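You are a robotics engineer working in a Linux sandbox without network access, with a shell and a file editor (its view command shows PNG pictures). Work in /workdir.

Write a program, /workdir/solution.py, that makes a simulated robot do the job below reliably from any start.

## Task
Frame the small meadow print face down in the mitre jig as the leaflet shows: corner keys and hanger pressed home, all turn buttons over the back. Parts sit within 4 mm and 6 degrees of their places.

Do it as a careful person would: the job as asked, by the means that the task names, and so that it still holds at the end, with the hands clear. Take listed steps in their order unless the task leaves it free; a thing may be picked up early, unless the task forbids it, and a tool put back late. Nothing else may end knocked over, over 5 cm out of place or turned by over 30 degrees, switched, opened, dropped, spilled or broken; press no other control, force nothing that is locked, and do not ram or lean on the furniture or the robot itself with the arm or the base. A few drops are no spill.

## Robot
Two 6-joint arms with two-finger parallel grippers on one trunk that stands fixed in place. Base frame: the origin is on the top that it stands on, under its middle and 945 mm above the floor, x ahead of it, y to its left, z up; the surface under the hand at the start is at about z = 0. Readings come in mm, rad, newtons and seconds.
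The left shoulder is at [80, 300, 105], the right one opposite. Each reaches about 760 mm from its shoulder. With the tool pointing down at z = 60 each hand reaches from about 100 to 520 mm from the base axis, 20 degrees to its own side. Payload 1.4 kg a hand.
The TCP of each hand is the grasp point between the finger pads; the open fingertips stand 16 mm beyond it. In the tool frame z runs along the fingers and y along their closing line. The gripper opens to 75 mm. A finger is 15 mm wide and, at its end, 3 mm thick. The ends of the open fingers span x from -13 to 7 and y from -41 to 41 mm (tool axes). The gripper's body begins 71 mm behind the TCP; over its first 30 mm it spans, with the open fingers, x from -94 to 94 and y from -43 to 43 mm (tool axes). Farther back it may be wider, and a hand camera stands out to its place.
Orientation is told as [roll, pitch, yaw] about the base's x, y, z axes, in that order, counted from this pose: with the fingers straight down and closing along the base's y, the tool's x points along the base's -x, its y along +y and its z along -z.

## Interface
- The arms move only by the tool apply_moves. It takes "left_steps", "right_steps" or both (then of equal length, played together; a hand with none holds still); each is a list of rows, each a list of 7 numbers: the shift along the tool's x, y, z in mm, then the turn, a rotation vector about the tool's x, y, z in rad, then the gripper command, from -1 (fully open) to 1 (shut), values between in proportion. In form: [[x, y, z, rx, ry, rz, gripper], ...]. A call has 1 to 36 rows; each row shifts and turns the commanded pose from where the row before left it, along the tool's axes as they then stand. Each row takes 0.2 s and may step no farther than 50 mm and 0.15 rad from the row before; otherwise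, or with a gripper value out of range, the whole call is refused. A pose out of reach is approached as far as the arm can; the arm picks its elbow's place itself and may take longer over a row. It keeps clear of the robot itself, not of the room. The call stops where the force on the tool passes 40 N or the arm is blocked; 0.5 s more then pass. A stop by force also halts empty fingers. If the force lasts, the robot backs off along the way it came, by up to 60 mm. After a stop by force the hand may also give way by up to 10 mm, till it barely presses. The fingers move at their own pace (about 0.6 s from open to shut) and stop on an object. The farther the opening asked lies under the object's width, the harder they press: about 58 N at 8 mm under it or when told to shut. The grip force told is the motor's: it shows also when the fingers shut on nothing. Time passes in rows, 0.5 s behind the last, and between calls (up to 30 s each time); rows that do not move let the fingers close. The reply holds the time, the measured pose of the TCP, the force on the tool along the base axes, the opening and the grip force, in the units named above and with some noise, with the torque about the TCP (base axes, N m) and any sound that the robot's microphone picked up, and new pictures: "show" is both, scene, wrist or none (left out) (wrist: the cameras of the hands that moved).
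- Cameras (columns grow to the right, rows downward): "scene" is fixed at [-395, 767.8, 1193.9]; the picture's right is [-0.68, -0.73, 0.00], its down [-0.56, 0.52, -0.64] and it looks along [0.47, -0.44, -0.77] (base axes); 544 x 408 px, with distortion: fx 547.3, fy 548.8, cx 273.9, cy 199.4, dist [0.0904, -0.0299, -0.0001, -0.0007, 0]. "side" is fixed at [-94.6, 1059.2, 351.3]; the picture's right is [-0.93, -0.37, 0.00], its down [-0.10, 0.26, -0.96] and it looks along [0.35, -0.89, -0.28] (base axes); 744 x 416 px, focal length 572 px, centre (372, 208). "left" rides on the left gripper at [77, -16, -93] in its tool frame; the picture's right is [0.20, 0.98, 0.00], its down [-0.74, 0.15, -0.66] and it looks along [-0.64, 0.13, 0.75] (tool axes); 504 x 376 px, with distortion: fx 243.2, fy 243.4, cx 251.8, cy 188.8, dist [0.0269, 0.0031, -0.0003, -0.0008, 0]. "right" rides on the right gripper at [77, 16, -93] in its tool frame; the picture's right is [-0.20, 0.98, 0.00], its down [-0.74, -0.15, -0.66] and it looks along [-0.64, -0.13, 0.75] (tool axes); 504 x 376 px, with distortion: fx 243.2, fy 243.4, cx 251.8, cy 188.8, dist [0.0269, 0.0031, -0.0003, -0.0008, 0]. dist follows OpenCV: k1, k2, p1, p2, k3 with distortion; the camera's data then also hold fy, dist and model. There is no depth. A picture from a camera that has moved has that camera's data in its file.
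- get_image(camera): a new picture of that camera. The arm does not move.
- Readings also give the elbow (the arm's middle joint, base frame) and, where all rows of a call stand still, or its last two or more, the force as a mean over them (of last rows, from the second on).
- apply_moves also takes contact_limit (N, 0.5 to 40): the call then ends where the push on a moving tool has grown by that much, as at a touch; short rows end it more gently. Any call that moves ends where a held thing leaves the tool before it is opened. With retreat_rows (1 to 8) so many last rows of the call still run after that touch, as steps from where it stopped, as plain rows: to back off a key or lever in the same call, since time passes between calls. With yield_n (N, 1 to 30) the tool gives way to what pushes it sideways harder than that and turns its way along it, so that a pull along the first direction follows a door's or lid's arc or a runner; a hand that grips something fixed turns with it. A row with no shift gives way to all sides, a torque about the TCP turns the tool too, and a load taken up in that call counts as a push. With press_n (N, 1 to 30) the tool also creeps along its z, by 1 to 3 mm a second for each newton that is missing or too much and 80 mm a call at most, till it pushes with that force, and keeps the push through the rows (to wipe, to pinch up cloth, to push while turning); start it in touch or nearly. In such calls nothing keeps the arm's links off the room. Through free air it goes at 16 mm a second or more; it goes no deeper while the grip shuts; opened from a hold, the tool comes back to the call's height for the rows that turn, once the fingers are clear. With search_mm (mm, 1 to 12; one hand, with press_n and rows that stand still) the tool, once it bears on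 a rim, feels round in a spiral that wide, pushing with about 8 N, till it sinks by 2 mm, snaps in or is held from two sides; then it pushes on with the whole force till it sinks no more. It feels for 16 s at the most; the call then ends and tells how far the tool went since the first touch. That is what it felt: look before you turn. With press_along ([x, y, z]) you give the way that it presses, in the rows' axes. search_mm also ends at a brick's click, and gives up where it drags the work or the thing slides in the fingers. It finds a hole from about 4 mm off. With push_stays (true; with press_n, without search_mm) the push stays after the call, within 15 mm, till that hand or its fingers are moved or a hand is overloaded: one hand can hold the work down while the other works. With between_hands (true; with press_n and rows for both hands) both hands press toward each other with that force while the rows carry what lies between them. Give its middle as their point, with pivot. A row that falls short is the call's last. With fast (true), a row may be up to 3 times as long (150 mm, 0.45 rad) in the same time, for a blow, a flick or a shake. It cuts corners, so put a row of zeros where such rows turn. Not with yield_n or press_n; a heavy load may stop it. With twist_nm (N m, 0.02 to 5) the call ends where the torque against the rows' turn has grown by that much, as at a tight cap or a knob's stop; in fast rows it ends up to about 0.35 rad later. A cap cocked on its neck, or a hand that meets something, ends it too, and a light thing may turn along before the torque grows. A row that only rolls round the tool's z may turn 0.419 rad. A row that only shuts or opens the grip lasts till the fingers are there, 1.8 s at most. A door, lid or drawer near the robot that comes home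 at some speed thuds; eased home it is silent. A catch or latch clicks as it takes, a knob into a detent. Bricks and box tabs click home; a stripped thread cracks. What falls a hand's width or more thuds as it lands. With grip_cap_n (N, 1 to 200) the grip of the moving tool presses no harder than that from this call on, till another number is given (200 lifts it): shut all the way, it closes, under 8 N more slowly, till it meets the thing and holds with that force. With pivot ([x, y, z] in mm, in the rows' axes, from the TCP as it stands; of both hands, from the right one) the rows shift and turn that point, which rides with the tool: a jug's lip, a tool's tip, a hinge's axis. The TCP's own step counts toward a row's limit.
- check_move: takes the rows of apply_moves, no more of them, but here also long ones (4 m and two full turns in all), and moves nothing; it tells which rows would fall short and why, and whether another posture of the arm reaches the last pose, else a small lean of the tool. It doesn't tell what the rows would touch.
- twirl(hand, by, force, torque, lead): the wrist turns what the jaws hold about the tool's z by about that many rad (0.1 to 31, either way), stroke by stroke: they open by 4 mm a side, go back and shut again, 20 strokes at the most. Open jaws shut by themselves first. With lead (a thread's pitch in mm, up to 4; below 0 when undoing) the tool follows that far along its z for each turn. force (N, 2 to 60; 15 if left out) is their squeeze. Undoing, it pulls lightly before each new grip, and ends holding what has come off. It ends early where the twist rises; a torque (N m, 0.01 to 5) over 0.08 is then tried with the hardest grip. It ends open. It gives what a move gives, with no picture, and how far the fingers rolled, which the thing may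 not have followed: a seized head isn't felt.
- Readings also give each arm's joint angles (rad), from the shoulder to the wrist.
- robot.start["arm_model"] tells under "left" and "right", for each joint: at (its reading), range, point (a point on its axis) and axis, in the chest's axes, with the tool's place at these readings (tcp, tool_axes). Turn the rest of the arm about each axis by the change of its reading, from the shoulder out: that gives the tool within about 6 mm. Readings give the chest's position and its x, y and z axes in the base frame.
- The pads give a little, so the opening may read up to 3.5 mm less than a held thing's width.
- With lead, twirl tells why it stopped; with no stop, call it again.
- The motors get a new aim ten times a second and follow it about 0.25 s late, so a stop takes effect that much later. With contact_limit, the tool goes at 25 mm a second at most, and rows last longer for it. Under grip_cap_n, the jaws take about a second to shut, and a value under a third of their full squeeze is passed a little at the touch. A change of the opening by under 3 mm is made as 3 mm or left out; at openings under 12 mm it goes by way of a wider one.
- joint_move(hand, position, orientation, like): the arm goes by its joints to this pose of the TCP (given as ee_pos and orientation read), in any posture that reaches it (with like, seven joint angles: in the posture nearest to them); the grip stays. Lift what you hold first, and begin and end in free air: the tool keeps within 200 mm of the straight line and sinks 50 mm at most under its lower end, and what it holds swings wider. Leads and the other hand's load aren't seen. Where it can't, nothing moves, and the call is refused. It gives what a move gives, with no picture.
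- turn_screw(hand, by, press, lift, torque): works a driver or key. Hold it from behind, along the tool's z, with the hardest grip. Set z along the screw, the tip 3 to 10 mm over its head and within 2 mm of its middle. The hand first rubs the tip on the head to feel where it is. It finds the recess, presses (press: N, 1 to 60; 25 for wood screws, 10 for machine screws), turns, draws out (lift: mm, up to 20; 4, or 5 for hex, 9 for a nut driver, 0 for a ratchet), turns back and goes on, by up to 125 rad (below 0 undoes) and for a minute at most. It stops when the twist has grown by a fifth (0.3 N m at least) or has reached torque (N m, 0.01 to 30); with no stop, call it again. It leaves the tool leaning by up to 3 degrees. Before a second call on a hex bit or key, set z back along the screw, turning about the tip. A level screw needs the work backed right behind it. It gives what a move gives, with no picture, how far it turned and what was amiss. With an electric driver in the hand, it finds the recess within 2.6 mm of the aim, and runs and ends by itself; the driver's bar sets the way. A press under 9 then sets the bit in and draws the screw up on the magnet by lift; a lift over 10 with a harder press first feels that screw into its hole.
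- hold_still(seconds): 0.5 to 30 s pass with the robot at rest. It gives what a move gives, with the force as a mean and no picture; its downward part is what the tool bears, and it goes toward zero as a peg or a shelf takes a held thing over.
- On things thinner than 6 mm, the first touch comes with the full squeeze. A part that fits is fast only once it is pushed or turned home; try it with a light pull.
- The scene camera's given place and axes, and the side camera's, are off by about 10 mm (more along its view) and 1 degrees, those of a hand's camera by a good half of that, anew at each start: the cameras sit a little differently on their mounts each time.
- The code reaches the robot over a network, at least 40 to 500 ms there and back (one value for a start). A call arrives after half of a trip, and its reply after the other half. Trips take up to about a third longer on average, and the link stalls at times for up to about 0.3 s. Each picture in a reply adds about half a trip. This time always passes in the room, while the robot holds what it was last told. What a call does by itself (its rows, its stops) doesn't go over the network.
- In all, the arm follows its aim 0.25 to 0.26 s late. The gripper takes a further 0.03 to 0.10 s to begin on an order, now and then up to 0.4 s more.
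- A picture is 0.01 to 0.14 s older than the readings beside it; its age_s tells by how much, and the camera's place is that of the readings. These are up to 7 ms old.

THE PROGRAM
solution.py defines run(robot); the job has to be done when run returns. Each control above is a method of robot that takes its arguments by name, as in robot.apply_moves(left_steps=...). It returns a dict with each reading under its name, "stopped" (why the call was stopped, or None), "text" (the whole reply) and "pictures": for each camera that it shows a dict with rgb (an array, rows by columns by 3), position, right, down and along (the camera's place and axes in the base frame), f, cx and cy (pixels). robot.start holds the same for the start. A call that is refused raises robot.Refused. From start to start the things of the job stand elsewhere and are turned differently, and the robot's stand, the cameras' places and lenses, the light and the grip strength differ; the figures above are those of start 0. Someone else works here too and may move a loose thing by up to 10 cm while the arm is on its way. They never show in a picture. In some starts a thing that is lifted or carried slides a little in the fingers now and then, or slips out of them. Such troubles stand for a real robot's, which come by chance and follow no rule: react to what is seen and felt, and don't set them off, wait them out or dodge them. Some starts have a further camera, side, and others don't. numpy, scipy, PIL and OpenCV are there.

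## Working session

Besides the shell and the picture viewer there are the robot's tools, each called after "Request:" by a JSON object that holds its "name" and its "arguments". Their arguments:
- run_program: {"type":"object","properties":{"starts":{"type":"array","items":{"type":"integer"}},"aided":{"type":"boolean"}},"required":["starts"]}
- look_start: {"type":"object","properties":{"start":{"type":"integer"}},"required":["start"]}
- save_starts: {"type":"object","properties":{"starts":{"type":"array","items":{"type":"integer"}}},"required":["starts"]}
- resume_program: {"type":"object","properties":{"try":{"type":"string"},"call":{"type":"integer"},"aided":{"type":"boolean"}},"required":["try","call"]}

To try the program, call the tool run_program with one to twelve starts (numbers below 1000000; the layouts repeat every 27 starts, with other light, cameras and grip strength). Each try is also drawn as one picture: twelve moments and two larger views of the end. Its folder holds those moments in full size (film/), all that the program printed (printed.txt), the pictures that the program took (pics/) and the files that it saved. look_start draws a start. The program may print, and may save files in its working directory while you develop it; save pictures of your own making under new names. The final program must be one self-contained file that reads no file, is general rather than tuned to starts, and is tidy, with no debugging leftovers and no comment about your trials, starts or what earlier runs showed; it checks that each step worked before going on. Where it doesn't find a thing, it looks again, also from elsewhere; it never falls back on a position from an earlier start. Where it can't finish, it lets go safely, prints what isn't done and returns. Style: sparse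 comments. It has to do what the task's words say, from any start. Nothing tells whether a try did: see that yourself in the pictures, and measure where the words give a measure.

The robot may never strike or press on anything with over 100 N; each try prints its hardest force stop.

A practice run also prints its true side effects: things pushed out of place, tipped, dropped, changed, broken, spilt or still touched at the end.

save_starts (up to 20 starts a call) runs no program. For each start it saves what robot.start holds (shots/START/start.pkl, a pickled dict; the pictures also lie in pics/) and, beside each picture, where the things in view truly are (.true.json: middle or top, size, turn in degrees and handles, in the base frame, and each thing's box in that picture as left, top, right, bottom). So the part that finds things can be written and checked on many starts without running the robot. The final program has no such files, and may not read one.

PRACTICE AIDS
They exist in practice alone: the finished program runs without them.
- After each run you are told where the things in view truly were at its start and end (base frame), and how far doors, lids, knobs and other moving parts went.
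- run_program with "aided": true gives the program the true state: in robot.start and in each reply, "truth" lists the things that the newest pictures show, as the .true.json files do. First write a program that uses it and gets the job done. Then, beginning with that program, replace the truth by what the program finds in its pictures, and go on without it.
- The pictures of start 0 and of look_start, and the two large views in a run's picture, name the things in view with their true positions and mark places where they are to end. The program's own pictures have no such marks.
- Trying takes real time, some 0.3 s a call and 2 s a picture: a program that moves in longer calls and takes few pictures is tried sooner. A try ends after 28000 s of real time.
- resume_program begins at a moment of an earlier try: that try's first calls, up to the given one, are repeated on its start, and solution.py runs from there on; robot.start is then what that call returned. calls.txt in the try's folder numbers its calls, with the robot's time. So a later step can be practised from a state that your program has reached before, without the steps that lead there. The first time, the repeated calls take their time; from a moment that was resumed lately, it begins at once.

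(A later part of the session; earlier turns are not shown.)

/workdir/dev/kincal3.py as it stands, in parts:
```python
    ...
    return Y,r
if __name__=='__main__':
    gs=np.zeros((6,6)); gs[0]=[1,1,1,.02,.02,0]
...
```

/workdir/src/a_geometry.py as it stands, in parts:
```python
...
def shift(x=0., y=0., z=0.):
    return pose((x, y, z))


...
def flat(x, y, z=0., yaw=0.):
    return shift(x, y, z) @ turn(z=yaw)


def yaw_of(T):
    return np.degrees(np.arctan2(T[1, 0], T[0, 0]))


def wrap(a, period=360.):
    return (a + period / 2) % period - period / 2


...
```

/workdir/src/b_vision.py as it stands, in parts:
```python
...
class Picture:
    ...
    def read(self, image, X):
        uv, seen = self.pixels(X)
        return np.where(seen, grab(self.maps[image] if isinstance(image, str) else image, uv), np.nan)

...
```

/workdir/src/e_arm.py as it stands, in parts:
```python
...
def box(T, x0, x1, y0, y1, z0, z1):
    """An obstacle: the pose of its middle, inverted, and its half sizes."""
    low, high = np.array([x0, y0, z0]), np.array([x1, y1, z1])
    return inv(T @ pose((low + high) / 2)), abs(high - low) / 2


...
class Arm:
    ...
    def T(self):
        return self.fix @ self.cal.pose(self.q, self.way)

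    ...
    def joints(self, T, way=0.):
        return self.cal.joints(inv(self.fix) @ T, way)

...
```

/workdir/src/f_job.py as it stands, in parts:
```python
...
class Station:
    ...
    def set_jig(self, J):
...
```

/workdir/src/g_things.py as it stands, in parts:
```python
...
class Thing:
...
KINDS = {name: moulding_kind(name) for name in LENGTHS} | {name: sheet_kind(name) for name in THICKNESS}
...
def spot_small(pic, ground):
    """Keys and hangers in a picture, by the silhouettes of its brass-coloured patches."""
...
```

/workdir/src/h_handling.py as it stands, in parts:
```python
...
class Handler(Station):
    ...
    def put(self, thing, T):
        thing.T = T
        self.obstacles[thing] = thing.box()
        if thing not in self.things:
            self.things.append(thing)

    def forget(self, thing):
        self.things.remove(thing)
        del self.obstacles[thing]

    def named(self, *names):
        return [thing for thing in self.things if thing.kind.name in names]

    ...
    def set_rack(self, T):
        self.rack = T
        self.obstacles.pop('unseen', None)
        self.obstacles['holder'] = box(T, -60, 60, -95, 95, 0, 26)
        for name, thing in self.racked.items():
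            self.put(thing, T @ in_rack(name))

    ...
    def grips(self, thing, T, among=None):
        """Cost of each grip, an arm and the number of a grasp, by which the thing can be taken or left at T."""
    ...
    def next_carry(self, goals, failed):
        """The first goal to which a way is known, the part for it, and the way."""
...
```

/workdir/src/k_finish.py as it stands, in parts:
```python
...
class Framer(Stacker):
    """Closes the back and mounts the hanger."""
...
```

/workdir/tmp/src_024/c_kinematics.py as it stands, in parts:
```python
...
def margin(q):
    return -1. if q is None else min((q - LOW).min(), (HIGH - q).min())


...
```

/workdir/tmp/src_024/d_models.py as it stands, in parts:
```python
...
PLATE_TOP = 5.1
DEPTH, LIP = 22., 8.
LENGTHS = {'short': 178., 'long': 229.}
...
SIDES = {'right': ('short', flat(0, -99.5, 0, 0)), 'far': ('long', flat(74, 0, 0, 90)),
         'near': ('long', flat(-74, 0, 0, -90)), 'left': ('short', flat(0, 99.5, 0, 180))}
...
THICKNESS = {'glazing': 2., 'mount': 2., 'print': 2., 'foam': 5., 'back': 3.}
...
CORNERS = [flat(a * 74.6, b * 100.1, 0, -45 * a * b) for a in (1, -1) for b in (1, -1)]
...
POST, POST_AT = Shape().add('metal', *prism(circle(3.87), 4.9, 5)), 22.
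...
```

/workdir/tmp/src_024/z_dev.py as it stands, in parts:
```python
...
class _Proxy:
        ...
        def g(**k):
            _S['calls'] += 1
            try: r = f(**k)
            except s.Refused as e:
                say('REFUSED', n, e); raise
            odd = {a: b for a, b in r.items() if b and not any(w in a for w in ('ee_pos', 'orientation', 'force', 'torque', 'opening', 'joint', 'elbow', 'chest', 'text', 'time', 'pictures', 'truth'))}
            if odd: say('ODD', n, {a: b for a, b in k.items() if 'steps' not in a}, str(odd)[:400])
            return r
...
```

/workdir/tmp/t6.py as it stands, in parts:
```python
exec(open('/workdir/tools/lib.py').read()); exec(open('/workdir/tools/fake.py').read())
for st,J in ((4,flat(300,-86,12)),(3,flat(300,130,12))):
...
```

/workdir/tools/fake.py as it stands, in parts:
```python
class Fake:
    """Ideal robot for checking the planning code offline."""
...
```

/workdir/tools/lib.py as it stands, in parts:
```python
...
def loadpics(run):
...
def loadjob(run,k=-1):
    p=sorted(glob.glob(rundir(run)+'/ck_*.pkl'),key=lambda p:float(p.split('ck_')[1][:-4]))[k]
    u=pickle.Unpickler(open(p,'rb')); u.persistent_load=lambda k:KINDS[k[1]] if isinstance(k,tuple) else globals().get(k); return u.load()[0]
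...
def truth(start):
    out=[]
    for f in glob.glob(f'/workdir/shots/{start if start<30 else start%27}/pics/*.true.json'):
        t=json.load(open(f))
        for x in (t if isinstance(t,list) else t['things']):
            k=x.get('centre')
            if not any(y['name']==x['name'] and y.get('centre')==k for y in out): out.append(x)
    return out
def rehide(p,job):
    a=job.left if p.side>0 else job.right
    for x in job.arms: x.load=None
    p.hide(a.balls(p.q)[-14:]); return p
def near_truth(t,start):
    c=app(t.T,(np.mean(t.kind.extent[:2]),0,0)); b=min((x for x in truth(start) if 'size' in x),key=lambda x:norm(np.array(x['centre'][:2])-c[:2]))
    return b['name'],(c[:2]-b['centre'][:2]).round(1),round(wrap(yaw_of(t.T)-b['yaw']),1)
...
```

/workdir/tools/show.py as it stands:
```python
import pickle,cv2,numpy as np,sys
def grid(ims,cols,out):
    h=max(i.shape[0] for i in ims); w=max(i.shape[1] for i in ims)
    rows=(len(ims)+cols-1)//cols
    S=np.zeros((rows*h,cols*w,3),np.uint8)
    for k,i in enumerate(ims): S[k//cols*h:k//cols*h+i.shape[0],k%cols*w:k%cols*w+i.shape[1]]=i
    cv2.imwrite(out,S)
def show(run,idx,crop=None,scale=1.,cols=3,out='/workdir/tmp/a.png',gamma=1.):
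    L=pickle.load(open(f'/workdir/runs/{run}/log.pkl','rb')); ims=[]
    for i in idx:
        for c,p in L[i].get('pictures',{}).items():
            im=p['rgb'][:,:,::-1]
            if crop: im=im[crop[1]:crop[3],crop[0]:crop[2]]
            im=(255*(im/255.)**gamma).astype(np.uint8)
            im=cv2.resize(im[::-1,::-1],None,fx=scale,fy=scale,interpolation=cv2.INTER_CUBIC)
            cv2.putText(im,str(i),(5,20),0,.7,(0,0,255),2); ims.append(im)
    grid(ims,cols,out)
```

```bash
cd /workdir && cat src/k_finish.py src/z_dev.py dev/full.py build.sh tools/fake.py tools/lib.py tools/ed.py
```

```text
# ---------------------------------------------------------------- buttons and hanger

class Framer(Stacker):
    """Closes the back and mounts the hanger."""

    def find_button(self, pic, pivot, expected):
        """A button's pivot and its angle from the moulding, or None if the picture does not show it."""
        starts = [pivot @ turn(z=a) for a in sorted(range(0, 111, 15), key=lambda a: abs(a - expected))]
        fit = best_fit([pic], BUTTON, starts, [1, 1, .3, 0, 0, 12], (5, 3, 2, 2))
        say('button', fit.share, fit.count, tw(inv(pivot) @ fit.T))
        if fit.share > .6 and fit.count > 15:
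            angle = yaw_of(inv(pivot) @ fit.T)
            return fit.T @ turn(z=-angle), angle

    def sweep(self, pivot, angle):
        """The arm and the grip on a button's tab that turn it farthest towards square, with the angle reached."""
        options, angles = [], np.linspace(angle, 90, 13)
        for arm, heading, pitch in itertools.product(self.arms, (0, 180), (0, 12, -12, 25)):
            G = grasp(14, 0, 4, heading, pitch)
            spare = np.minimum.accumulate([min(margin(arm.joints(shift(z=z) @ pivot @ turn(z=a) @ G)) for z in (0, 35)) for a in angles])
            n = (spare > .05).sum()
            if n > 3:
                options.append((n - abs(pitch) / 20 + min(spare[n - 1], .3), arm, G, angles[n - 1]))
        if not options:
            raise Failed('a turn button is out of reach')
        return max(options, key=lambda option: option[0])[1:]

    def turn_button(self, pivot):
        angle, seen = 0., False
        for _ in range(6):
            arm, G, end = self.sweep(pivot, angle)
            arm.gap = OPEN
            arm.travel(shift(z=32) @ pivot @ turn(z=angle) @ G)
            found = self.find_button(self.look(arm), pivot, angle) or self.find_button(arm.view(pivot[:3, 3], 150), pivot, angle)
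            if not found:
                continue
            (at, now), expected = found, angle
            angle = now
            if abs(angle - 90) < 4:
                return
            if abs(angle - expected) > 8 or apart(arm.T, shift(z=32) @ pivot @ turn(z=angle) @ G)[0] > 12:
                continue
            tool = at @ turn(z=angle) @ G
            arm.gap = 16
            arm.move(shift(z=13) @ tool)
            arm.settle(shift(z=13) @ tool, 1.5, 3, 1.5, tries=3)
            arm.move(tool, 5)
            arm.settle(tool, 1, 1, 1.5, tries=4)
            arm.fingers(0)
            say('tab', arm.name, arm.opening, angle, end, tw(inv(tool) @ arm.T), arm.force)
            if 1 < arm.opening < 5:
                arm.follow([arm.joints(at @ turn(z=a) @ G) for a in np.linspace(angle, end, int(abs(end - angle) / 5) + 2)], False)
                arm.settle(at @ turn(z=end) @ G, 2, 2, 1.2, tries=3)
                say('turned', arm.opening, tw(inv(at @ turn(z=end) @ G) @ arm.T), arm.force)
                angle = end
            arm.fingers(16)
            arm.move(shift(z=32) @ at @ turn(z=angle) @ G)
        raise Failed('a turn button could not be turned')

    def turn_buttons(self):
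        for name, slot in SIDES.values():
            for x in PIVOTS[name]:
                self.turn_button(self.jig @ slot @ shift(x, 2, DEPTH))

    def find_post(self, arm, pic, goal):
        T = self.post(pic, [(HANGER, arm.T @ arm.hold)])
        return goal if T is None else pose(T[:3, 3], goal[:3, :3])

    def press_hanger(self, arm, goal):
        thing = arm.load
        goal = self.insert(arm, self.find_post(arm, arm.picture, goal), 5.5, 24, self.find_post)
        self.let_go(arm, goal)
        tool = arm.T
        self.stand_back(arm, thing)
        say('hanger', self.snapped, tw(inv(goal) @ thing.T))
        askew = abs(yaw_of(inv(self.jig) @ thing.T))
        if not self.snapped and askew < 3 and apart(goal, thing.T)[0] < 6:
            arm.travel(shift(z=45) @ tool)
            self.press_home(arm, app(goal, (0, 0, 9)))
            self.stand_back(arm, thing)
            say('hanger', self.snapped, tw(inv(goal) @ thing.T))
        return self.snapped

    def mount_hanger(self):
        self.fit_all([('hanger', self.jig @ shift(POST_AT, 0, DEPTH))], self.press_hanger, self.jig[:3, 3] + [-40, -300, 0])
        if any(thing.placed and abs(yaw_of(inv(self.jig) @ thing.T)) > 6 for thing in self.named('hanger')):
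            raise Failed('the hanger sits askew')

    def withdraw(self, arm):
        """Sets down whatever the hand still holds and takes the hand away."""
        if arm.load:
            drop = next(d for d in range(0, 700, 3) if arm.room(shift(z=-d) @ arm.T, skip=('low', 'unseen')) < 0)
            arm.move(shift(z=-drop) @ arm.T)
            arm.fingers(arm.load.kind.width + 20)
            arm.load = None
        if arm.clearance(arm.q, other=False) < 5:
            arm.move(arm.T @ shift(z=-45))
        arm.park()


def run(robot):
    job = Framer(robot)
    steps = {'finding the jig': job.calibrate, 'mouldings': job.lay_mouldings, 'corner keys': job.set_keys,
             'sheets': job.lay_sheets, 'turn buttons': job.turn_buttons, 'hanger': job.mount_hanger}
    try:
        for name in list(steps):
            steps[name]()
            del steps[name]
        print('The print is framed.')
    except (Failed, robot.Refused) as trouble:
        print(f'Stopped, because {trouble}. Not done: {", ".join(steps)}.')
    for arm in job.arms:
        try:
            job.withdraw(arm)
        except (Failed, robot.Refused) as trouble:
            print(f'The {arm.name} hand could not be taken away: {trouble}.')
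# ---------------------------------------------------------------- development harness
import pickle, glob, os, io, traceback, time as _time
np.set_printoptions(precision=2, suppress=True, linewidth=170)
_log = open('log.txt', 'w', buffering=1)
_S = dict(calls=0, pics=0, job=None)
def say(*a): print(f"[{_S['calls']} p{_S['pics']}]", *[round(x, 2) if isinstance(x, float) else x for x in a], file=_log)
def tw(T): return untwist(T) * [1, 1, 1, 57.3, 57.3, 57.3]
class _Proxy:
    def __init__(s, r): s.r = r; s.start = r.start; s.Refused = r.Refused
    def __getattr__(s, n):
        f = getattr(s.r, n)
        def g(**k):
            _S['calls'] += 1
            try: r = f(**k)
            except s.Refused as e:
                say('REFUSED', n, e); raise
            odd = {a: b for a, b in r.items() if b and not any(w in a for w in ('ee_pos', 'orientation', 'force', 'torque', 'opening', 'joint', 'elbow', 'chest', 'text', 'time', 'pictures', 'truth'))}
            if odd: say('ODD', n, {a: b for a, b in k.items() if 'steps' not in a}, str(odd)[:400])
            return r
        return g
_look = Arm.look
def _logged_look(self):
    pic = _look(self); _S['pics'] += 1
    if _S['pics'] > _S.get('most', 999): raise RuntimeError('too many pictures')
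    d = dict(pic.data); d['rgb'] = cv2.imencode('.png', d['rgb'])[1]
    with open('pics.pkl', 'ab') as f: pickle.dump((_S['pics'], self.side, d, pic.mount, pic.opening, pic.T, self.q, self.way), f)
    return pic
Arm.look = _logged_look
class _Keep:
    def __init__(s, data): s.data = data
class _P(pickle.Pickler):
    def persistent_id(s, o):
        if isinstance(o, _Proxy): return 'robot'
        if isinstance(o, type) and globals().get(o.__name__) is o and o.__module__ == _P.__module__: return o.__name__
        if isinstance(o, Kind): return ('kind', o.name)
def checkpoint(job, name):
    job.call('hold_still', seconds=.5)
    for a in job.arms: a.picture = _Keep(a.picture.data)
    with open(f"ck_{job.reply['time']:.1f}.pkl", 'wb') as f: _P(f).dump((job, _S['calls']))
    say('CHECKPOINT', name, 't', job.reply['time'])
def restore(robot):
    for p in sorted(glob.glob("/workdir/runs/*/ck_*.pkl"))[::-1]:
        if abs(float(p.split('ck_')[1][:-4]) - robot.start['time']) > 2.5: continue
        u = pickle.Unpickler(open(p, 'rb')); u.persistent_load = lambda k: robot if k == 'robot' else KINDS[k[1]] if isinstance(k, tuple) else globals().get(k)
        job, n = u.load()
        if 'left_ee_pos' not in robot.start or norm(np.array(job.reply['left_ee_pos']) - robot.start['left_ee_pos']) + norm(np.array(job.reply['right_ee_pos']) - robot.start['right_ee_pos']) < 2:
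            _S['calls'] = n; say('restored', p); return job
    raise RuntimeError('no checkpoint at %s' % robot.start['time'])
def dev_run(robot, cls, body):
    robot = _Proxy(robot); t = _time.time(); c = _time.process_time()
    job = restore(robot) if robot.start['time'] > 0 else cls(robot)
    _S['job'] = job
    try: body(job)
    except Exception:
        say(traceback.format_exc()); print(traceback.format_exc().strip().split(chr(10))[-1][-100:])
    say('END real', _time.time() - t, 'cpu', _time.process_time() - c)
def body(job):
    _S['most'] = _S['pics'] + 260
    steps = ['calibrate', 'lay_mouldings', 'set_keys', 'lay_sheets', 'turn_buttons', 'mount_hanger']
    job.done = getattr(job, 'done', [])
    try:
        for name in steps:
            if name in job.done: continue
            getattr(job, name)(); job.done.append(name); checkpoint(job, name)
        print('DONE')
    finally:
        say('leaving'); say(traceback.format_exc())
        for arm in job.arms: job.withdraw(arm)
def run(robot): dev_run(robot, Framer, body)
#!/bin/bash
# build.sh [experiment]
cd /workdir
if [ -n "$1" ]; then cat src/[a-y]_*.py src/z_dev.py "$1" > solution.py; else cat src/[a-y]_*.py > solution.py; fi
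python -m py_compile solution.py && wc -l solution.py
class Fake:
    """Ideal robot for checking the planning code offline."""
    class Refused(Exception): pass
    def __init__(s,start=4):
        s.start=pickle.load(open(f'/workdir/shots/{start}/start.pkl','rb')); s.r=dict(s.start); s.n=0
        s.T={c:pose(s.start[c+'_ee_pos'],Rotation.from_euler('xyz',s.start[c+'_orientation']).as_matrix()@DOWN) for c in('left','right')}
    def rep(s):
        for c,T in s.T.items(): s.r[c+'_ee_pos']=T[:3,3].tolist(); s.r[c+'_orientation']=Rotation.from_matrix(T[:3,:3]@DOWN).as_euler('xyz').tolist()
        return dict(s.r)
    def apply_moves(s,**k):
        for c in s.T:
            for row in k.get(c+'_steps',[]):
                assert norm(row[:3])<=50 and norm(row[3:6])<=.15; s.T[c]=s.T[c]@twist(row[:6]); s.n+=1; s.r[c+'_opening']=(1-row[6])*37.5
        return s.rep()
    def joint_move(s,**k): return s.rep()
    def get_image(s,camera): return s.rep()
import glob,pickle,sys,json,time
sys.path[:0]=['/workdir/tools']
for _f in sorted(glob.glob('/workdir/src/[a-y]_*.py')): exec(compile(open(_f).read(),_f,'exec'))
np.set_printoptions(precision=2, suppress=True, linewidth=170)
from show import grid
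def overlay(pic,items=(),scale=2,gamma=.8,box=None,flip=True,rgb=None,text=''):
    src=np.clip(pic.im if rgb is None else rgb,0,255)
    im=cv2.resize((255*(src[:,:,::-1]/255)**gamma).astype(np.uint8),None,fx=scale,fy=scale,interpolation=cv2.INTER_CUBIC)
    for shape,T in items:
        uv=shape.outline(pic,inv(pic.T)@T,gap=3/scale*1.5)[1] if isinstance(shape,Shape) else pic.pixels(app(T,shape))[0]
        for u in (uv+.5)*scale-.5:
            if 0<=u[0]<im.shape[1]-1 and 0<=u[1]<im.shape[0]-1: im[int(u[1]+.5),int(u[0]+.5)]=(0,255,0)
    if box is not None:
        if len(box)==2:
            c=pic.pixels(np.array([box[0]],float))[0][0]; h=box[1]; c=np.clip(c,h,pic.size-h); box=[c[0]-h,c[1]-h,c[0]+h,c[1]+h]
        b=(np.array(box)*scale).astype(int); im=im[b[1]:b[3],b[0]:b[2]]
    im=np.ascontiguousarray(im[::-1,::-1] if flip else im)
    if text: cv2.putText(im,str(text),(4,18),0,.6,(0,0,255),2)
    return im
def mapview(pic):
    m=pic.maps; return (m['blue'][...,None]*[0,0,255]+m['yellow'][...,None]*[255,255,0]+m['wood'][...,None]*[200,0,0]+m['finger'][...,None]*[0,110,0]+pic.hidden[...,None]*[40,40,40]).astype(np.float32)
def qof(r,c): return joints_for(1 if c=='left' else -1,pose(r[c+'_ee_pos'],Rotation.from_euler('xyz',r[c+'_orientation']).as_matrix()@DOWN))
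def oldpics(run,cal='006_start4'):
    xs,Jg,mounts,_=pickle.load(open('/workdir/tmp/cal.pkl','rb'))[cal]; L=pickle.load(open(f'/workdir/runs/{run}/log.pkl','rb')); out={}
    for i,r in enumerate(L):
        for c,d in r.get('pictures',{}).items():
            sd=1 if c=='left' else -1; q=qof(r,c)
            out[i]=Picture(d,mounts[sd],r[c+'_opening'],Calibration(sd,xs[sd]).pose(q,np.clip((q-qof(L[i-1],c))/.002,-1,1))@mounts[sd])
    return out,Jg
def rectify(pic,T,x0,x1,y0,y1,res,gamma=.7,ticks=5):
    X,Y=np.meshgrid(np.arange(x0,x1,res),np.arange(y1,y0,-res)); uv=pic.pixels(app(T,np.stack([X,Y,0*X],-1)))[0].astype(np.float32)
    im=cv2.remap(pic.im,uv[...,0],uv[...,1],cv2.INTER_CUBIC); im=(255*(np.clip(im[:,:,::-1],0,255)/255)**gamma).astype(np.uint8)
    if ticks:
        for x in np.arange(np.ceil(x0/ticks)*ticks,x1,ticks):
            for y in np.arange(np.ceil(y0/ticks)*ticks,y1,ticks): cv2.circle(im,(int((x-x0)/res+.5),int((y1-y)/res+.5)),2 if x==0 or y==0 else 1,(0,255,0),-1)
    return im
def shapefit(make,P,names,views,reaches=(4,3,2,2),slack=(3,3,3,2,2,2),sig=2.):
    """views: [pics,T]; make(P) must keep its edges in order."""
    P=np.array(P,float); sig=np.ones(len(P))*sig
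    for reach in reaches:
        S=make(P); dE=[(make(P+e*.01).edges-S.edges)/.01 for e in np.eye(len(P))]; A=np.diag(1/sig**2); B=np.zeros(len(P)); al=[]
        for v in views:
            v[1]=Fit(v[0],S,v[1],slack,(reach,reach)).T; T=v[1]; Js=[];Jp=[];R=[]
            for pic in v[0]:
                C=inv(pic.T)@T; X,uv,N,k=S.outline(pic,C,2.); k=S.kinds[k]
                if not len(X): continue
                ok,at=find_edges(pic,uv,N,k,reach); X,N,at=X[ok],N[ok],at[ok]
                a=S.edges[:,0]; d=S.edges[:,1]-a; t=np.clip(((X[:,None]-a)*d).sum(2)/(d*d).sum(1),0,1); i=norm(a+t[...,None]*d-X[:,None],axis=2).argmin(1); t=t[np.arange(len(i)),i][:,None]
                f=lambda C,X:((pic.project(app(C,X))-at)*N).sum(1); r=f(C,X); R.append(r)
                Jp.append(np.stack([(f(C@twist(e*1e-4),X)-r)/1e-4 for e in np.eye(6)],1)); Js.append(np.stack([(f(C,X+.01*(D[i,0]*(1-t)+D[i,1]*t))-r)/.01 for D in dE],1))
            if not R: continue
            r=np.concatenate(R); w=np.sqrt(1/(1+(r/(reach/4))**2))[:,None]; Jp=np.vstack(Jp)*w; Js=np.vstack(Js)*w; s=np.r_[slack[:3],rad(slack[3:])]+1e-6
            Hp=Jp.T@Jp+np.diag(1/s**2); K=Js.T@Jp@np.linalg.inv(Hp); A+=Js.T@Js-K@Jp.T@Js; B+=Js.T@(r*w[:,0])-K@Jp.T@(r*w[:,0]); al.append(r)
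        P=P-np.linalg.solve(A,B); al=np.concatenate(al)
    print(len(al),'med',np.median(abs(al)).round(3),dict(zip(names.split(),P.round(2).tolist())),'sd',np.sqrt(np.diag(np.linalg.inv(A))).round(2))
    return P
def rundir(run):
    import os
    return f'/workdir/runs/{run}' if os.path.isdir(f'/workdir/runs/{run}') else sorted(glob.glob(f'/workdir/runs/{run}*'))[0]
def loadpics(run):
    run=rundir(run); out={}
    class Lazy(dict):
        def __getitem__(s,i):
            n,side,d,m,o,T,q,way=dict.__getitem__(s,i); d=dict(d); d['rgb']=cv2.imdecode(d['rgb'],1); p=Picture(d,m,o,T); p.side,p.q,p.way,p.data=side,q,way,d; return p
    out=Lazy()
    with open(run+'/pics.pkl','rb') as f:
        while True:
            try: x=pickle.load(f); out[x[0]]=x
            except EOFError: return out
def loadjob(run,k=-1):
    p=sorted(glob.glob(rundir(run)+'/ck_*.pkl'),key=lambda p:float(p.split('ck_')[1][:-4]))[k]
    u=pickle.Unpickler(open(p,'rb')); u.persistent_load=lambda k:KINDS[k[1]] if isinstance(k,tuple) else globals().get(k); return u.load()[0]
def sheet(run,idx,scale=.8,cols=4,gamma=.8,out='/workdir/tmp/a.png'):
    P=loadpics(run); grid([overlay(P[i],scale=scale,gamma=gamma,text=i) for i in idx if i in P],cols,out)
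def truth(start):
    out=[]
    for f in glob.glob(f'/workdir/shots/{start if start<30 else start%27}/pics/*.true.json'):
        t=json.load(open(f))
        for x in (t if isinstance(t,list) else t['things']):
            k=x.get('centre')
            if not any(y['name']==x['name'] and y.get('centre')==k for y in out): out.append(x)
    return out
def rehide(p,job):
    a=job.left if p.side>0 else job.right
    for x in job.arms: x.load=None
    p.hide(a.balls(p.q)[-14:]); return p
def near_truth(t,start):
    c=app(t.T,(np.mean(t.kind.extent[:2]),0,0)); b=min((x for x in truth(start) if 'size' in x),key=lambda x:norm(np.array(x['centre'][:2])-c[:2]))
    return b['name'],(c[:2]-b['centre'][:2]).round(1),round(wrap(yaw_of(t.T)-b['yaw']),1)
class _Keep: pass
say=lambda *a:None
tw=lambda T: (untwist(T)*[1,1,1,57.3,57.3,57.3]).round(2)
checkpoint=say
def edgeview(p,shape,T,reach,box,scale=4,gamma=.6):
    X,uv,N,k=shape.outline(p,inv(p.T)@T); ok,at=find_edges(p,uv,N,shape.kinds[k],reach)
    im=overlay(p,[],scale=scale,gamma=gamma,flip=False)
    for u,a,o in zip(uv,at,ok):
        u=((u+.5)*scale).astype(int); a=((a+.5)*scale).astype(int)
        cv2.circle(im,tuple(u),1,(0,255,0) if o else (255,0,255),-1)
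        if o: cv2.line(im,tuple(u),tuple(a),(0,0,255),1)
    b=np.array(box)*scale
    return np.ascontiguousarray(im[b[1]:b[3],b[0]:b[2]][::-1,::-1])
def sub(f,a,b,n=1):
    f='/workdir/src/'+f if '/' not in f else f
    s=open(f).read(); assert s.count(a)>=1,(f,a); assert n==0 or s.count(a)==n,(f,a,s.count(a)); open(f,'w').write(s.replace(a,b))
def between(f,a,b,new):
    """replaces from a (inclusive) up to b (exclusive; None: the end)"""
    f='/workdir/src/'+f if '/' not in f else f
    s=open(f).read(); assert s.count(a)==1,(f,a,s.count(a)); i=s.index(a); j=len(s) if b is None else s.index(b,i+1); open(f,'w').write(s[:i]+new+s[j:])
```

```bash
cd /workdir && cat > tmp/t_truth.py <<'EOF'
exec(open('/workdir/tools/lib.py').read())
for x in truth(4): print({k:v for k,v in x.items() if k!='box'})
j=loadjob('024_start1',0)
print(j.jig, j.obstacles.keys())
EOF
python tmp/t_truth.py; ls runs/024_start1 runs/024_start5; grep -h "END\|CHECKPOINT" runs/024_start*/log.txt | cut -c1-120 | head -60
```

```text
{'name': 'long walnut moulding', 'centre': [283.0, 107.0, 11.0], 'size': [229.0, 30.0, 22.0], 'yaw': -167.0, 'tilt': 0, 'foot_top_z': [0.0, 22.0]}
{'name': 'short walnut moulding', 'centre': [359.0, 297.0, 11.0], 'size': [178.0, 30.0, 22.0], 'yaw': 0.0, 'tilt': 0, 'foot_top_z': [0.0, 22.0]}
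{'name': 'long walnut moulding', 'centre': [323.0, 399.0, 11.0], 'size': [229.0, 30.0, 22.0], 'yaw': -27.0, 'tilt': 0, 'foot_top_z': [0.0, 22.0]}
{'name': 'short walnut moulding', 'centre': [333.0, 209.0, 11.0], 'size': [178.0, 30.0, 22.0], 'yaw': -161.0, 'tilt': 0, 'foot_top_z': [0.0, 22.0]}
{'name': 'acrylic glazing', 'centre': [440.0, -385.0, 70.0], 'size': [178.0, 127.0, 2.0], 'yaw': 0.0, 'tilt': 90, 'foot_top_z': [6.0, 133.0]}
{'name': 'window mount', 'centre': [440.0, -457.0, 70.0], 'size': [178.0, 127.0, 2.0], 'yaw': 0.0, 'tilt': 90, 'foot_top_z': [6.0, 133.0]}
{'name': 'small meadow print', 'centre': [440.0, -349.0, 70.0], 'size': [178.0, 127.0, 2.0], 'yaw': 0.0, 'tilt': 90, 'foot_top_z': [6.0, 133.0]}
{'name': 'foam filler sheet', 'centre': [440.0, -422.0, 70.0], 'size': [178.0, 127.0, 5.0], 'yaw': 0.0, 'tilt': 90, 'foot_top_z': [6.0, 133.0]}
{'name': 'hardboard back', 'centre': [440.0, -497.0, 70.0], 'size': [178.0, 127.0, 9.0], 'yaw': 0.0, 'tilt': 90, 'foot_top_z': [6.0, 133.0]}
{'name': 'dovetail key', 'centre': [309.0, -443.0, 8.0], 'size': [22.0, 22.0, 16.0], 'yaw': 95.0, 'tilt': 0, 'foot_top_z': [0.0, 16.0]}
{'name': 'dovetail key', 'centre': [283.0, -283.0, 8.0], 'size': [22.0, 22.0, 16.0], 'yaw': 89.0, 'tilt': 0, 'foot_top_z': [0.0, 16.0]}
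{'name': 'dovetail key', 'centre': [174.0, -334.0, 8.0], 'size': [22.0, 22.0, 16.0], 'yaw': 98.0, 'tilt': 0, 'foot_top_z': [0.0, 16.0]}
{'name': 'dovetail key', 'centre': [297.0, -593.0, 8.0], 'size': [22.0, 22.0, 16.0], 'yaw': -50.0, 'tilt': 0, 'foot_top_z': [0.0, 16.0]}
{'name': 'press-on hanger', 'centre': [124.0, -475.0, 5.0], 'size': [18.0, 37.0, 9.0], 'yaw': 156.0, 'tilt': 0, 'foot_top_z': [0.0, 9.0]}
{'name': 'third turn button', 'centre': [369.0, 299.0, 26.0], 'handles': [[373.0, 299.0, 30.0]], 'moves': 'turns', 'axis': [0.0, 0.0, 1.0], 'pivot': [359.0, 299.0, 23.0], 'now': 0.0, 'shut_open': [0.0, 110.0]}
{'name': 'fifth turn button', 'centre': [368.0, 378.0, 26.0], 'handles': [[371.0, 376.0, 30.0]], 'moves': 'turns', 'axis': [0.0, 0.0, 1.0], 'pivot': [359.0, 383.0, 23.0], 'now': 0.0, 'shut_open': [0.0, 110.0]}
[[  1.     0.     0.   300.25]
 [ -0.     1.     0.   -85.1 ]
 [  0.     0.     1.    12.  ]
 [  0.     0.     0.     1.  ]] dict_keys(['bench', 'wall', 'leaflet', 'unseen', 'jig', 'plate', 'side block 1 1', 'end block 1 1', 'side block 1 -1', 'end block 1 -1', 'side block -1 1', 'end block -1 1', 'side block -1 -1', 'end block -1 -1', 'low'])
runs/024_start1:
calls.txt
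ck_118.7.pkl
ck_386.3.pkl
film
film.png
log.txt
pics
pics.pkl
printed.txt
solution.py

runs/024_start5:
calls.txt
ck_118.3.pkl
ck_518.9.pkl
film
film.png
log.txt
pics
pics.pkl
printed.txt
solution.py
[70 p20] CHECKPOINT calibrate t 118.7
[233 p43] CHECKPOINT lay_mouldings t 386.3
[378 p58] END real 674.22 cpu 48.5
[70 p20] CHECKPOINT calibrate t 116.2
[255 p45] CHECKPOINT lay_mouldings t 413.1
[467 p66] CHECKPOINT set_keys t 689.7
[489 p67] CHECKPOINT handed glazing t 728.3
[535 p72] CHECKPOINT handed mount t 805.6
[581 p77] CHECKPOINT handed print t 879.4
[633 p82] CHECKPOINT handed foam t 961.7
[701 p89] CHECKPOINT handed back t 1074.7
[727 p93] CHECKPOINT lay_sheets t 1111.6
[839 p106] CHECKPOINT turn_buttons t 1309.8
[964 p117] END real 1878.3 cpu 74.02
[69 p19] CHECKPOINT calibrate t 128.6
[76 p21] END real 146.74 cpu 20.6
[71 p20] CHECKPOINT calibrate t 123.5
[236 p45] CHECKPOINT lay_mouldings t 409.1
[305 p66] END real 582.66 cpu 52.29
[70 p20] CHECKPOINT calibrate t 118.3
[282 p58] CHECKPOINT lay_mouldings t 518.9
[474 p76] END real 886.04 cpu 89.84
[69 p19] CHECKPOINT calibrate t 114.2
[237 p42] CHECKPOINT lay_mouldings t 423.1
[347 p56] END real 606.39 cpu 43.35
```

```bash
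cd /workdir && cat > tmp/t_plan.py <<'EOF'
exec(open('/workdir/tools/lib.py').read()); exec(open('/workdir/tools/fake.py').read())
def setup(s):
    j=Framer(Fake(s)); tr=truth(s)
    sheets=[x for x in tr if x['name']=='foam filler sheet']
    Jy=-85 if sheets and sheets[0]['centre'][1]<-320 else 115
    j.set_jig(flat(300,Jy,12)); j.obstacles['low']=box(np.eye(4),0,640,-700,750,0,30)
    j.racked={n:Thing(KINDS[n],None) for n in THICKNESS}
    f=sheets[0]; j.set_rack(flat(f['centre'][0],f['centre'][1],0,wrap(f['yaw'],180)))
    for x in tr:
        n=x['name']
        if 'walnut moulding' in n and x['centre'][1]<560+Jy+85:
            k=KINDS[n.split()[0]]; j.put(Thing(k,None),flat(*x['centre'][:2],0,x['yaw']))
        elif n=='dovetail key': j.put(Thing(KINDS['key'],None),flat(*x['centre'][:2],0,x['yaw']))
        elif n=='press-on hanger': j.put(Thing(KINDS['hanger'],None),flat(*x['centre'][:2],0,x['yaw']+90)@shift(-9.4))
    return j
def sim(j,goals):
    n=0; txt=''
    while goals:
        t=time.time(); found=j.next_carry(goals,Counter())
        if not found: return txt+' NOWAY %s'%[(t.kind.name,t.T[:2,3].round(),round(yaw_of(t.T))) for t in j.named(*[g[0] for g in goals]) if not t.placed]
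        k,thing,((arm,i),T,last)=found; j.put(thing,T); n+=1; txt+=arm.name[0].upper() if last else arm.name[0]
        if time.time()-t>6: txt+='(%d s)'%(time.time()-t)
        if last: thing.placed=True; del goals[k]
        if n>16: return txt+' LOOP'
    return txt
if __name__=='__main__':
  for s in map(int,sys.argv[1:]):
    j=setup(s); c=Counter(t.kind.name for t in j.things)
    out=[s,j.jig[1,3],[c[k] for k in('short','long','key','hanger')]]
    if c['short']==2==c['long']: out.append(sim(j,[(name,j.jig@slot) for name,slot in SIDES.values()]))
    else:
        for t in j.named(*LENGTHS): j.forget(t)
        for name,slot in SIDES.values(): t=Thing(KINDS[name],None); j.put(t,j.jig@slot); t.placed=True
    out.append(sim(j,[('key',j.jig@c_@shift(z=16)) for c_ in CORNERS[:c['key']]]))
    lv=LIP
    for name,th in THICKNESS.items():
        t=j.racked[name]; g=[i for (by,i) in j.grips(t,t.T) if by is j.right and margin(by.joints(shift(z=50)@t.T@t.kind.grasps[i][1]))>.02]
        out.append(len(g)); del j.racked[name]; j.put(t,j.jig@shift(z=lv)); t.placed=True; lv+=th; j.floor=lv
    if c['hanger']: out.append(sim(j,[('hanger',j.jig@shift(POST_AT,0,DEPTH))]))
    print(*out,flush=True)
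EOF
(OMP_NUM_THREADS=1 python tmp/t_plan.py 0 1 2 3 4 5 6 7 8 9 10 11 12 > tmp/p1.txt 2>&1 &  OMP_NUM_THREADS=1 python tmp/t_plan.py 13 14 15 16 17 18 19 20 21 23 24 25 26 > tmp/p2.txt 2>&1; wait); cat tmp/p1.txt tmp/p2.txt
```

```text
0 115.0 [2, 2, 4, 1] LLLL LRLR 8 9 6 8 9 R
1 -85.0 [2, 2, 4, 1] l(8 s)RRLlR RRRR 8 4 7 5 2 R
2 -85.0 [2, 2, 4, 1] RlRLlR RRR NOWAY [('key', array([ 111., -184.]), 1)] 8 5 8 7 2 R
3 115.0 [2, 2, 4, 1] LLLL LRLR 9 9 9 9 9  NOWAY [('hanger', array([ 143., -272.]), 16)]
4 -85.0 [2, 2, 4, 1] l(10 s)RLLL RRR NOWAY [('key', array([ 174., -334.]), 98)] 9 8 8 9 8 R
5 -85.0 [2, 2, 4, 1] RlRLL RRR NOWAY [('key', array([ 371., -556.]), 15)] 9 8 9 9 8 R
6 -85.0 [2, 2, 3, 1] l(9 s)RRLL RR NOWAY [('key', array([ 447., -548.]), 168)] 10 10 10 10 9 R
7 115.0 [2, 2, 4, 1] LLLlL LRrLR 5 7 1 5 7 R
8 -85.0 [2, 2, 3, 1] l(9 s)RRLL RR NOWAY [('key', array([ 488., -579.]), -149)] 9 9 10 9 9 rR
9 -85.0 [2, 2, 4, 1] l(10 s)RRLL RRR NOWAY [('key', array([ 465., -578.]), -8)] 8 8 7 8 8 R
10 115.0 [2, 2, 3, 0] LLlLlL LRrL 8 8 8 8 8
11 115.0 [2, 2, 4, 1] LLLlL rLR NOWAY [('key', array([  80., -181.]), -146), ('key', array([ 164., -377.]), -93)] 11 11 10 11 11 R
12 115.0 [2, 2, 4, 1] LLLlL rLRrLR 8 8 5 8 8 R
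13 -85.0 [2, 2, 4, 1] l(11 s)RRLL RR NOWAY [('key', array([ 443., -283.]), 72), ('key', array([ 459., -588.]), -123)] 9 9 9 9 8 rR
14 115.0 [2, 2, 4, 1] LLLlL LRrL NOWAY [('key', array([ 489., -352.]), 55)] 9 9 8 9 9 R
15 -85.0 [2, 2, 4, 1] l(10 s)RRLlR RRR NOWAY [('key', array([ 229., -225.]), 47)] 8 5 8 5 2 R
16 115.0 [2, 2, 4, 1] LLLlL LRLR 8 8 8 8 9 R
17 -85.0 [2, 2, 4, 1] l(8 s)RRlRlR RRRR 10 9 10 9 9 R
18 115.0 [2, 2, 4, 1] LLLlL LRrLR 10 11 9 11 11 R
19 -85.0 [2, 2, 4, 1] l(10 s)RRLL LRR NOWAY [('key', array([ 316., -515.]), -2)] 9 8 10 9 7 R
20 -85.0 [2, 2, 4, 1] l(10 s)RLLlR RRRR 8 5 3 7 5 R
21 -85.0 [2, 2, 3, 1] l(8 s)RRlRlR RRR 8 6 3 7 5 L
23 115.0 [2, 2, 4, 1] LLLlL LRrLR 7 8 3 8 8 R
24 -85.0 [2, 2, 4, 1] l(9 s)RRLlR RRRR 10 9 10 9 9 R
25 -85.0 [2, 2, 4, 1] RRLL RRLrR 8 8 8 8 8 R
26 115.0 [2, 2, 4, 1] LLLlL LRrLR 7 9 5 8 9 L
```

```bash
cd /workdir && cat > tmp/t_diag.py <<'EOF'
src=open('/workdir/tmp/t_plan.py').read().split("if __name__")[0]; exec(src)
j=loadjob('024_start2',1)
for t in j.named('key','hanger'): print(t.kind.name,t.T[:3,3],near_truth(t,2))
j=loadjob('024_start1',1)
for t in j.named('key','hanger'): print(t.kind.name,t.T[:3,3],near_truth(t,1))
j=loadjob('024_start2',2)
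for t in j.named('key','hanger'): print(t.kind.name,t.T[:3,3],near_truth(t,2))
print([ (x['centre'],x['yaw']) for x in truth(2) if x['name']=='dovetail key'])
EOF
python tmp/t_diag.py; grep -n "refit\|plan\|grip" runs/024_start2/log.txt | sed -n 12,50p | cut -c1-170
```

```text
key [226.36  15.52  20.  ] ('short walnut moulding', array([ -23.6, -111.5]), np.float64(-145.7))
hanger [ 127.01 -525.71    0.  ] ('press-on hanger', array([-0.5,  2. ]), np.float64(90.8))
key [ 375.19 -184.9    20.  ] ('dovetail key', array([-15.8,  53.1]), np.float64(83.7))
key [376.02  15.61  20.  ] ('short walnut moulding', array([ 126. , -111.4]), np.float64(123.2))
key [ 225.97 -184.83   20.  ] ('dovetail key', array([115. ,  -0.8]), np.float64(134.6))
[([335.0, -472.0, 8.0], -69.0), ([248.0, -455.0, 8.0], 114.0), ([111.0, -184.0, 8.0], 1.0), ([391.0, -238.0, 8.0], 142.0)]
40:[165 p35] plan long [398.75 441.21   0.  ] 3.08 left 0 [226.61 -84.3   12.  ] -90.13 True
41:[168 p36] refit 0.98 250 [ 2.36 -1.03  0.35  0.02  0.19  0.46]
42:[174 p36] grip 23.2 [ 0.29  0.54 -0.55 -0.27 -0.2  -0.31]
52:[199 p39] refit 0.93 482 [-0.    0.25  0.07  0.16  0.05 -0.14]
53:[199 p39] plan short [357.84 307.78   0.  ] 12.78 left 0 [300.7  -46.47  17.1 ] -105.13 False
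54:[202 p40] refit 0.97 264 [-0.69 -0.52  0.53 -0.01  0.29 -0.05]
55:[211 p40] grip 23.0 [-0.21  0.22 -1.68  0.05 -0.54 -0.01]
60:[219 p41] plan short [301.32 -45.87  17.1 ] 2.83 right 5 [300.83  15.03  12.  ] 179.87 True
62:[223 p42] refit 0.95 186 [-0.75 -2.17 -0.02 -0.05 -0.28  0.02]
63:[232 p42] grip 23.0 [-0.58 -0.1   0.02  0.08 -0.34 -0.51]
74:[254 p45] refit 0.92 280 [-1.02 -0.21  0.49  0.54 -0.33  0.19]
77:[270 p50] plan key [ 247.94 -453.2     0.  ] 4.74 right 6 [375.43  15.47  28.  ] 134.87 True
78:[273 p51] refit 1.0 34 [-2.   -0.76 -0.19 -0.15  0.04 -1.27]
79:[276 p52] refit 1.0 38 [ 1.43 -0.67 -0.41 -0.18  0.03  0.45]
80:[280 p52] grip 18.6 [ 0.18  0.31  1.8  -0.02  0.48  0.16]
107:[339 p54] plan key [ 111.8  -183.01    0.  ] 5.73 right 9 [ 374.99 -184.73   28.  ] -135.13 True
108:[342 p55] refit 1.0 28 [-0.27  0.71  0.17 -0.07 -0.03 -0.61]
110:[345 p56] refit 0.98 41 [ 0.22 -0.44  0.01 -0.11  0.02  0.06]
111:[350 p56] grip 18.6 [ 0.44  0.35 -0.06 -0.39 -1.06 -0.12]
123:[380 p57] plan key [ 392.18 -236.77    0.  ] 6.71 right 6 [226.23  15.8   28.  ] -135.13 True
125:[383 p58] refit 1.0 32 [-1.04  0.1  -0.36 -0.17  0.07  0.75]
127:[386 p59] refit 1.0 42 [ 0.11  0.23 -0.19 -0.18  0.05 -0.81]
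128:[392 p59] grip 18.6 [ 0.55 -0.02 -0.1   0.31  0.17  0.53]
139:[416 p60] plan key [ 334.9 -471.1    0. ] 19.87 right 8 [ 300.49 -139.47   17.1 ] 89.87 False
140:[421 p61] refit 1.0 40 [-0.23 -0.48 -0.52 -0.1   0.06 -0.41]
141:[424 p62] refit 1.0 39 [-0.44 -1.07 -0.74 -0.02  0.04 -0.15]
142:[428 p62] grip 18.6 [-0.73  0.01  0.32 -0.07 -0.21  0.  ]
147:[436 p63] plan key [ 301.41 -139.19   17.1 ] 3.37 right 5 [ 225.79 -184.4    28.  ] 134.87 True
149:[439 p64] refit 0.9 36 [-0.36 -0.52  0.29  0.02  0.04  0.7 ]
151:[442 p65] refit 1.0 39 [ 0.   -0.15  0.08 -0.15  0.03 -0.06]
152:[446 p65] grip 18.8 [ 0.46 -0.76  1.55  0.31  0.81 -0.18]
167:[474 p67] grip 1.1 [ 0.21  0.04  0.81 -0.03 -0.11 -0.15]
186:[519 p72] grip 0.9 [ 0.16  0.24  0.62  0.04 -0.33 -0.27]
205:[567 p77] grip 0.9 [ 0.14  0.09 -0.82  0.11  0.03 -0.13]
224:[618 p82] grip 3.6 [-0.78 -0.17 -0.18  0.28 -0.53  0.2 ]
249:[686 p89] grip 2.1 [-0.97  0.31  0.12  0.43 -0.11  0.22]
308:[839 p106] plan hanger [ 127.01 -525.71    0.  ] 2.57 right 0 [322.61 -84.52  34.  ] -0.13 True
309:[842 p107] refit 0.97 98 [-1.81  2.27  1.16  0.01 -0.64 -0.58]
310:[845 p108] refit 0.98 83 [-0.32  0.44  1.03 -0.04 -0.63  0.11]
```

```bash
cd /workdir && cat > tmp/t_diag.py <<'EOF'
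src=open('/workdir/tmp/t_plan.py').read().split("if __name__")[0]; exec(src)
j=loadjob('024_start2',1); P=loadpics('024_start2'); j.floor=PLATE_TOP; j.obstacles['holder']=box(flat(440,-420),-60,60,-95,95,0,26)
for i in range(46,51):
    t0=time.time()
    for t in spot_small(rehide(P[i],j),j.ground): print(i,t.kind.name,t.T[:3,3],round(yaw_of(t.T)),near_truth(t,2),round(t.score,1))
    print(time.time()-t0)
EOF
python tmp/t_diag.py
```

```text
0.09316158294677734
47 key [ 392.18 -236.77    0.  ] 96 ('dovetail key', array([1.2, 1.2]), np.float64(-46.1)) 4.6
0.4611220359802246
48 key [ 247.68 -453.65    0.  ] 68 ('dovetail key', array([-0.3,  1.4]), np.float64(-46.1)) 4.2
48 hanger [ 127.01 -525.71    0.  ] -178 ('press-on hanger', array([-0.5,  2. ]), np.float64(90.8)) 9.3
0.4384748935699463
49 key [ 111.53 -182.83    0.  ] 137 ('dovetail key', array([0.5, 1.2]), np.float64(136.2)) 3.6
0.2393207550048828
50 key [ 247.94 -453.2     0.  ] 69 ('dovetail key', array([-0.1,  1.8]), np.float64(-45.0)) 5.3
50 key [ 334.9  -471.09    0.  ] 66 ('dovetail key', array([-0.1,  0.9]), np.float64(134.5)) 4.9
0.4240124225616455
```

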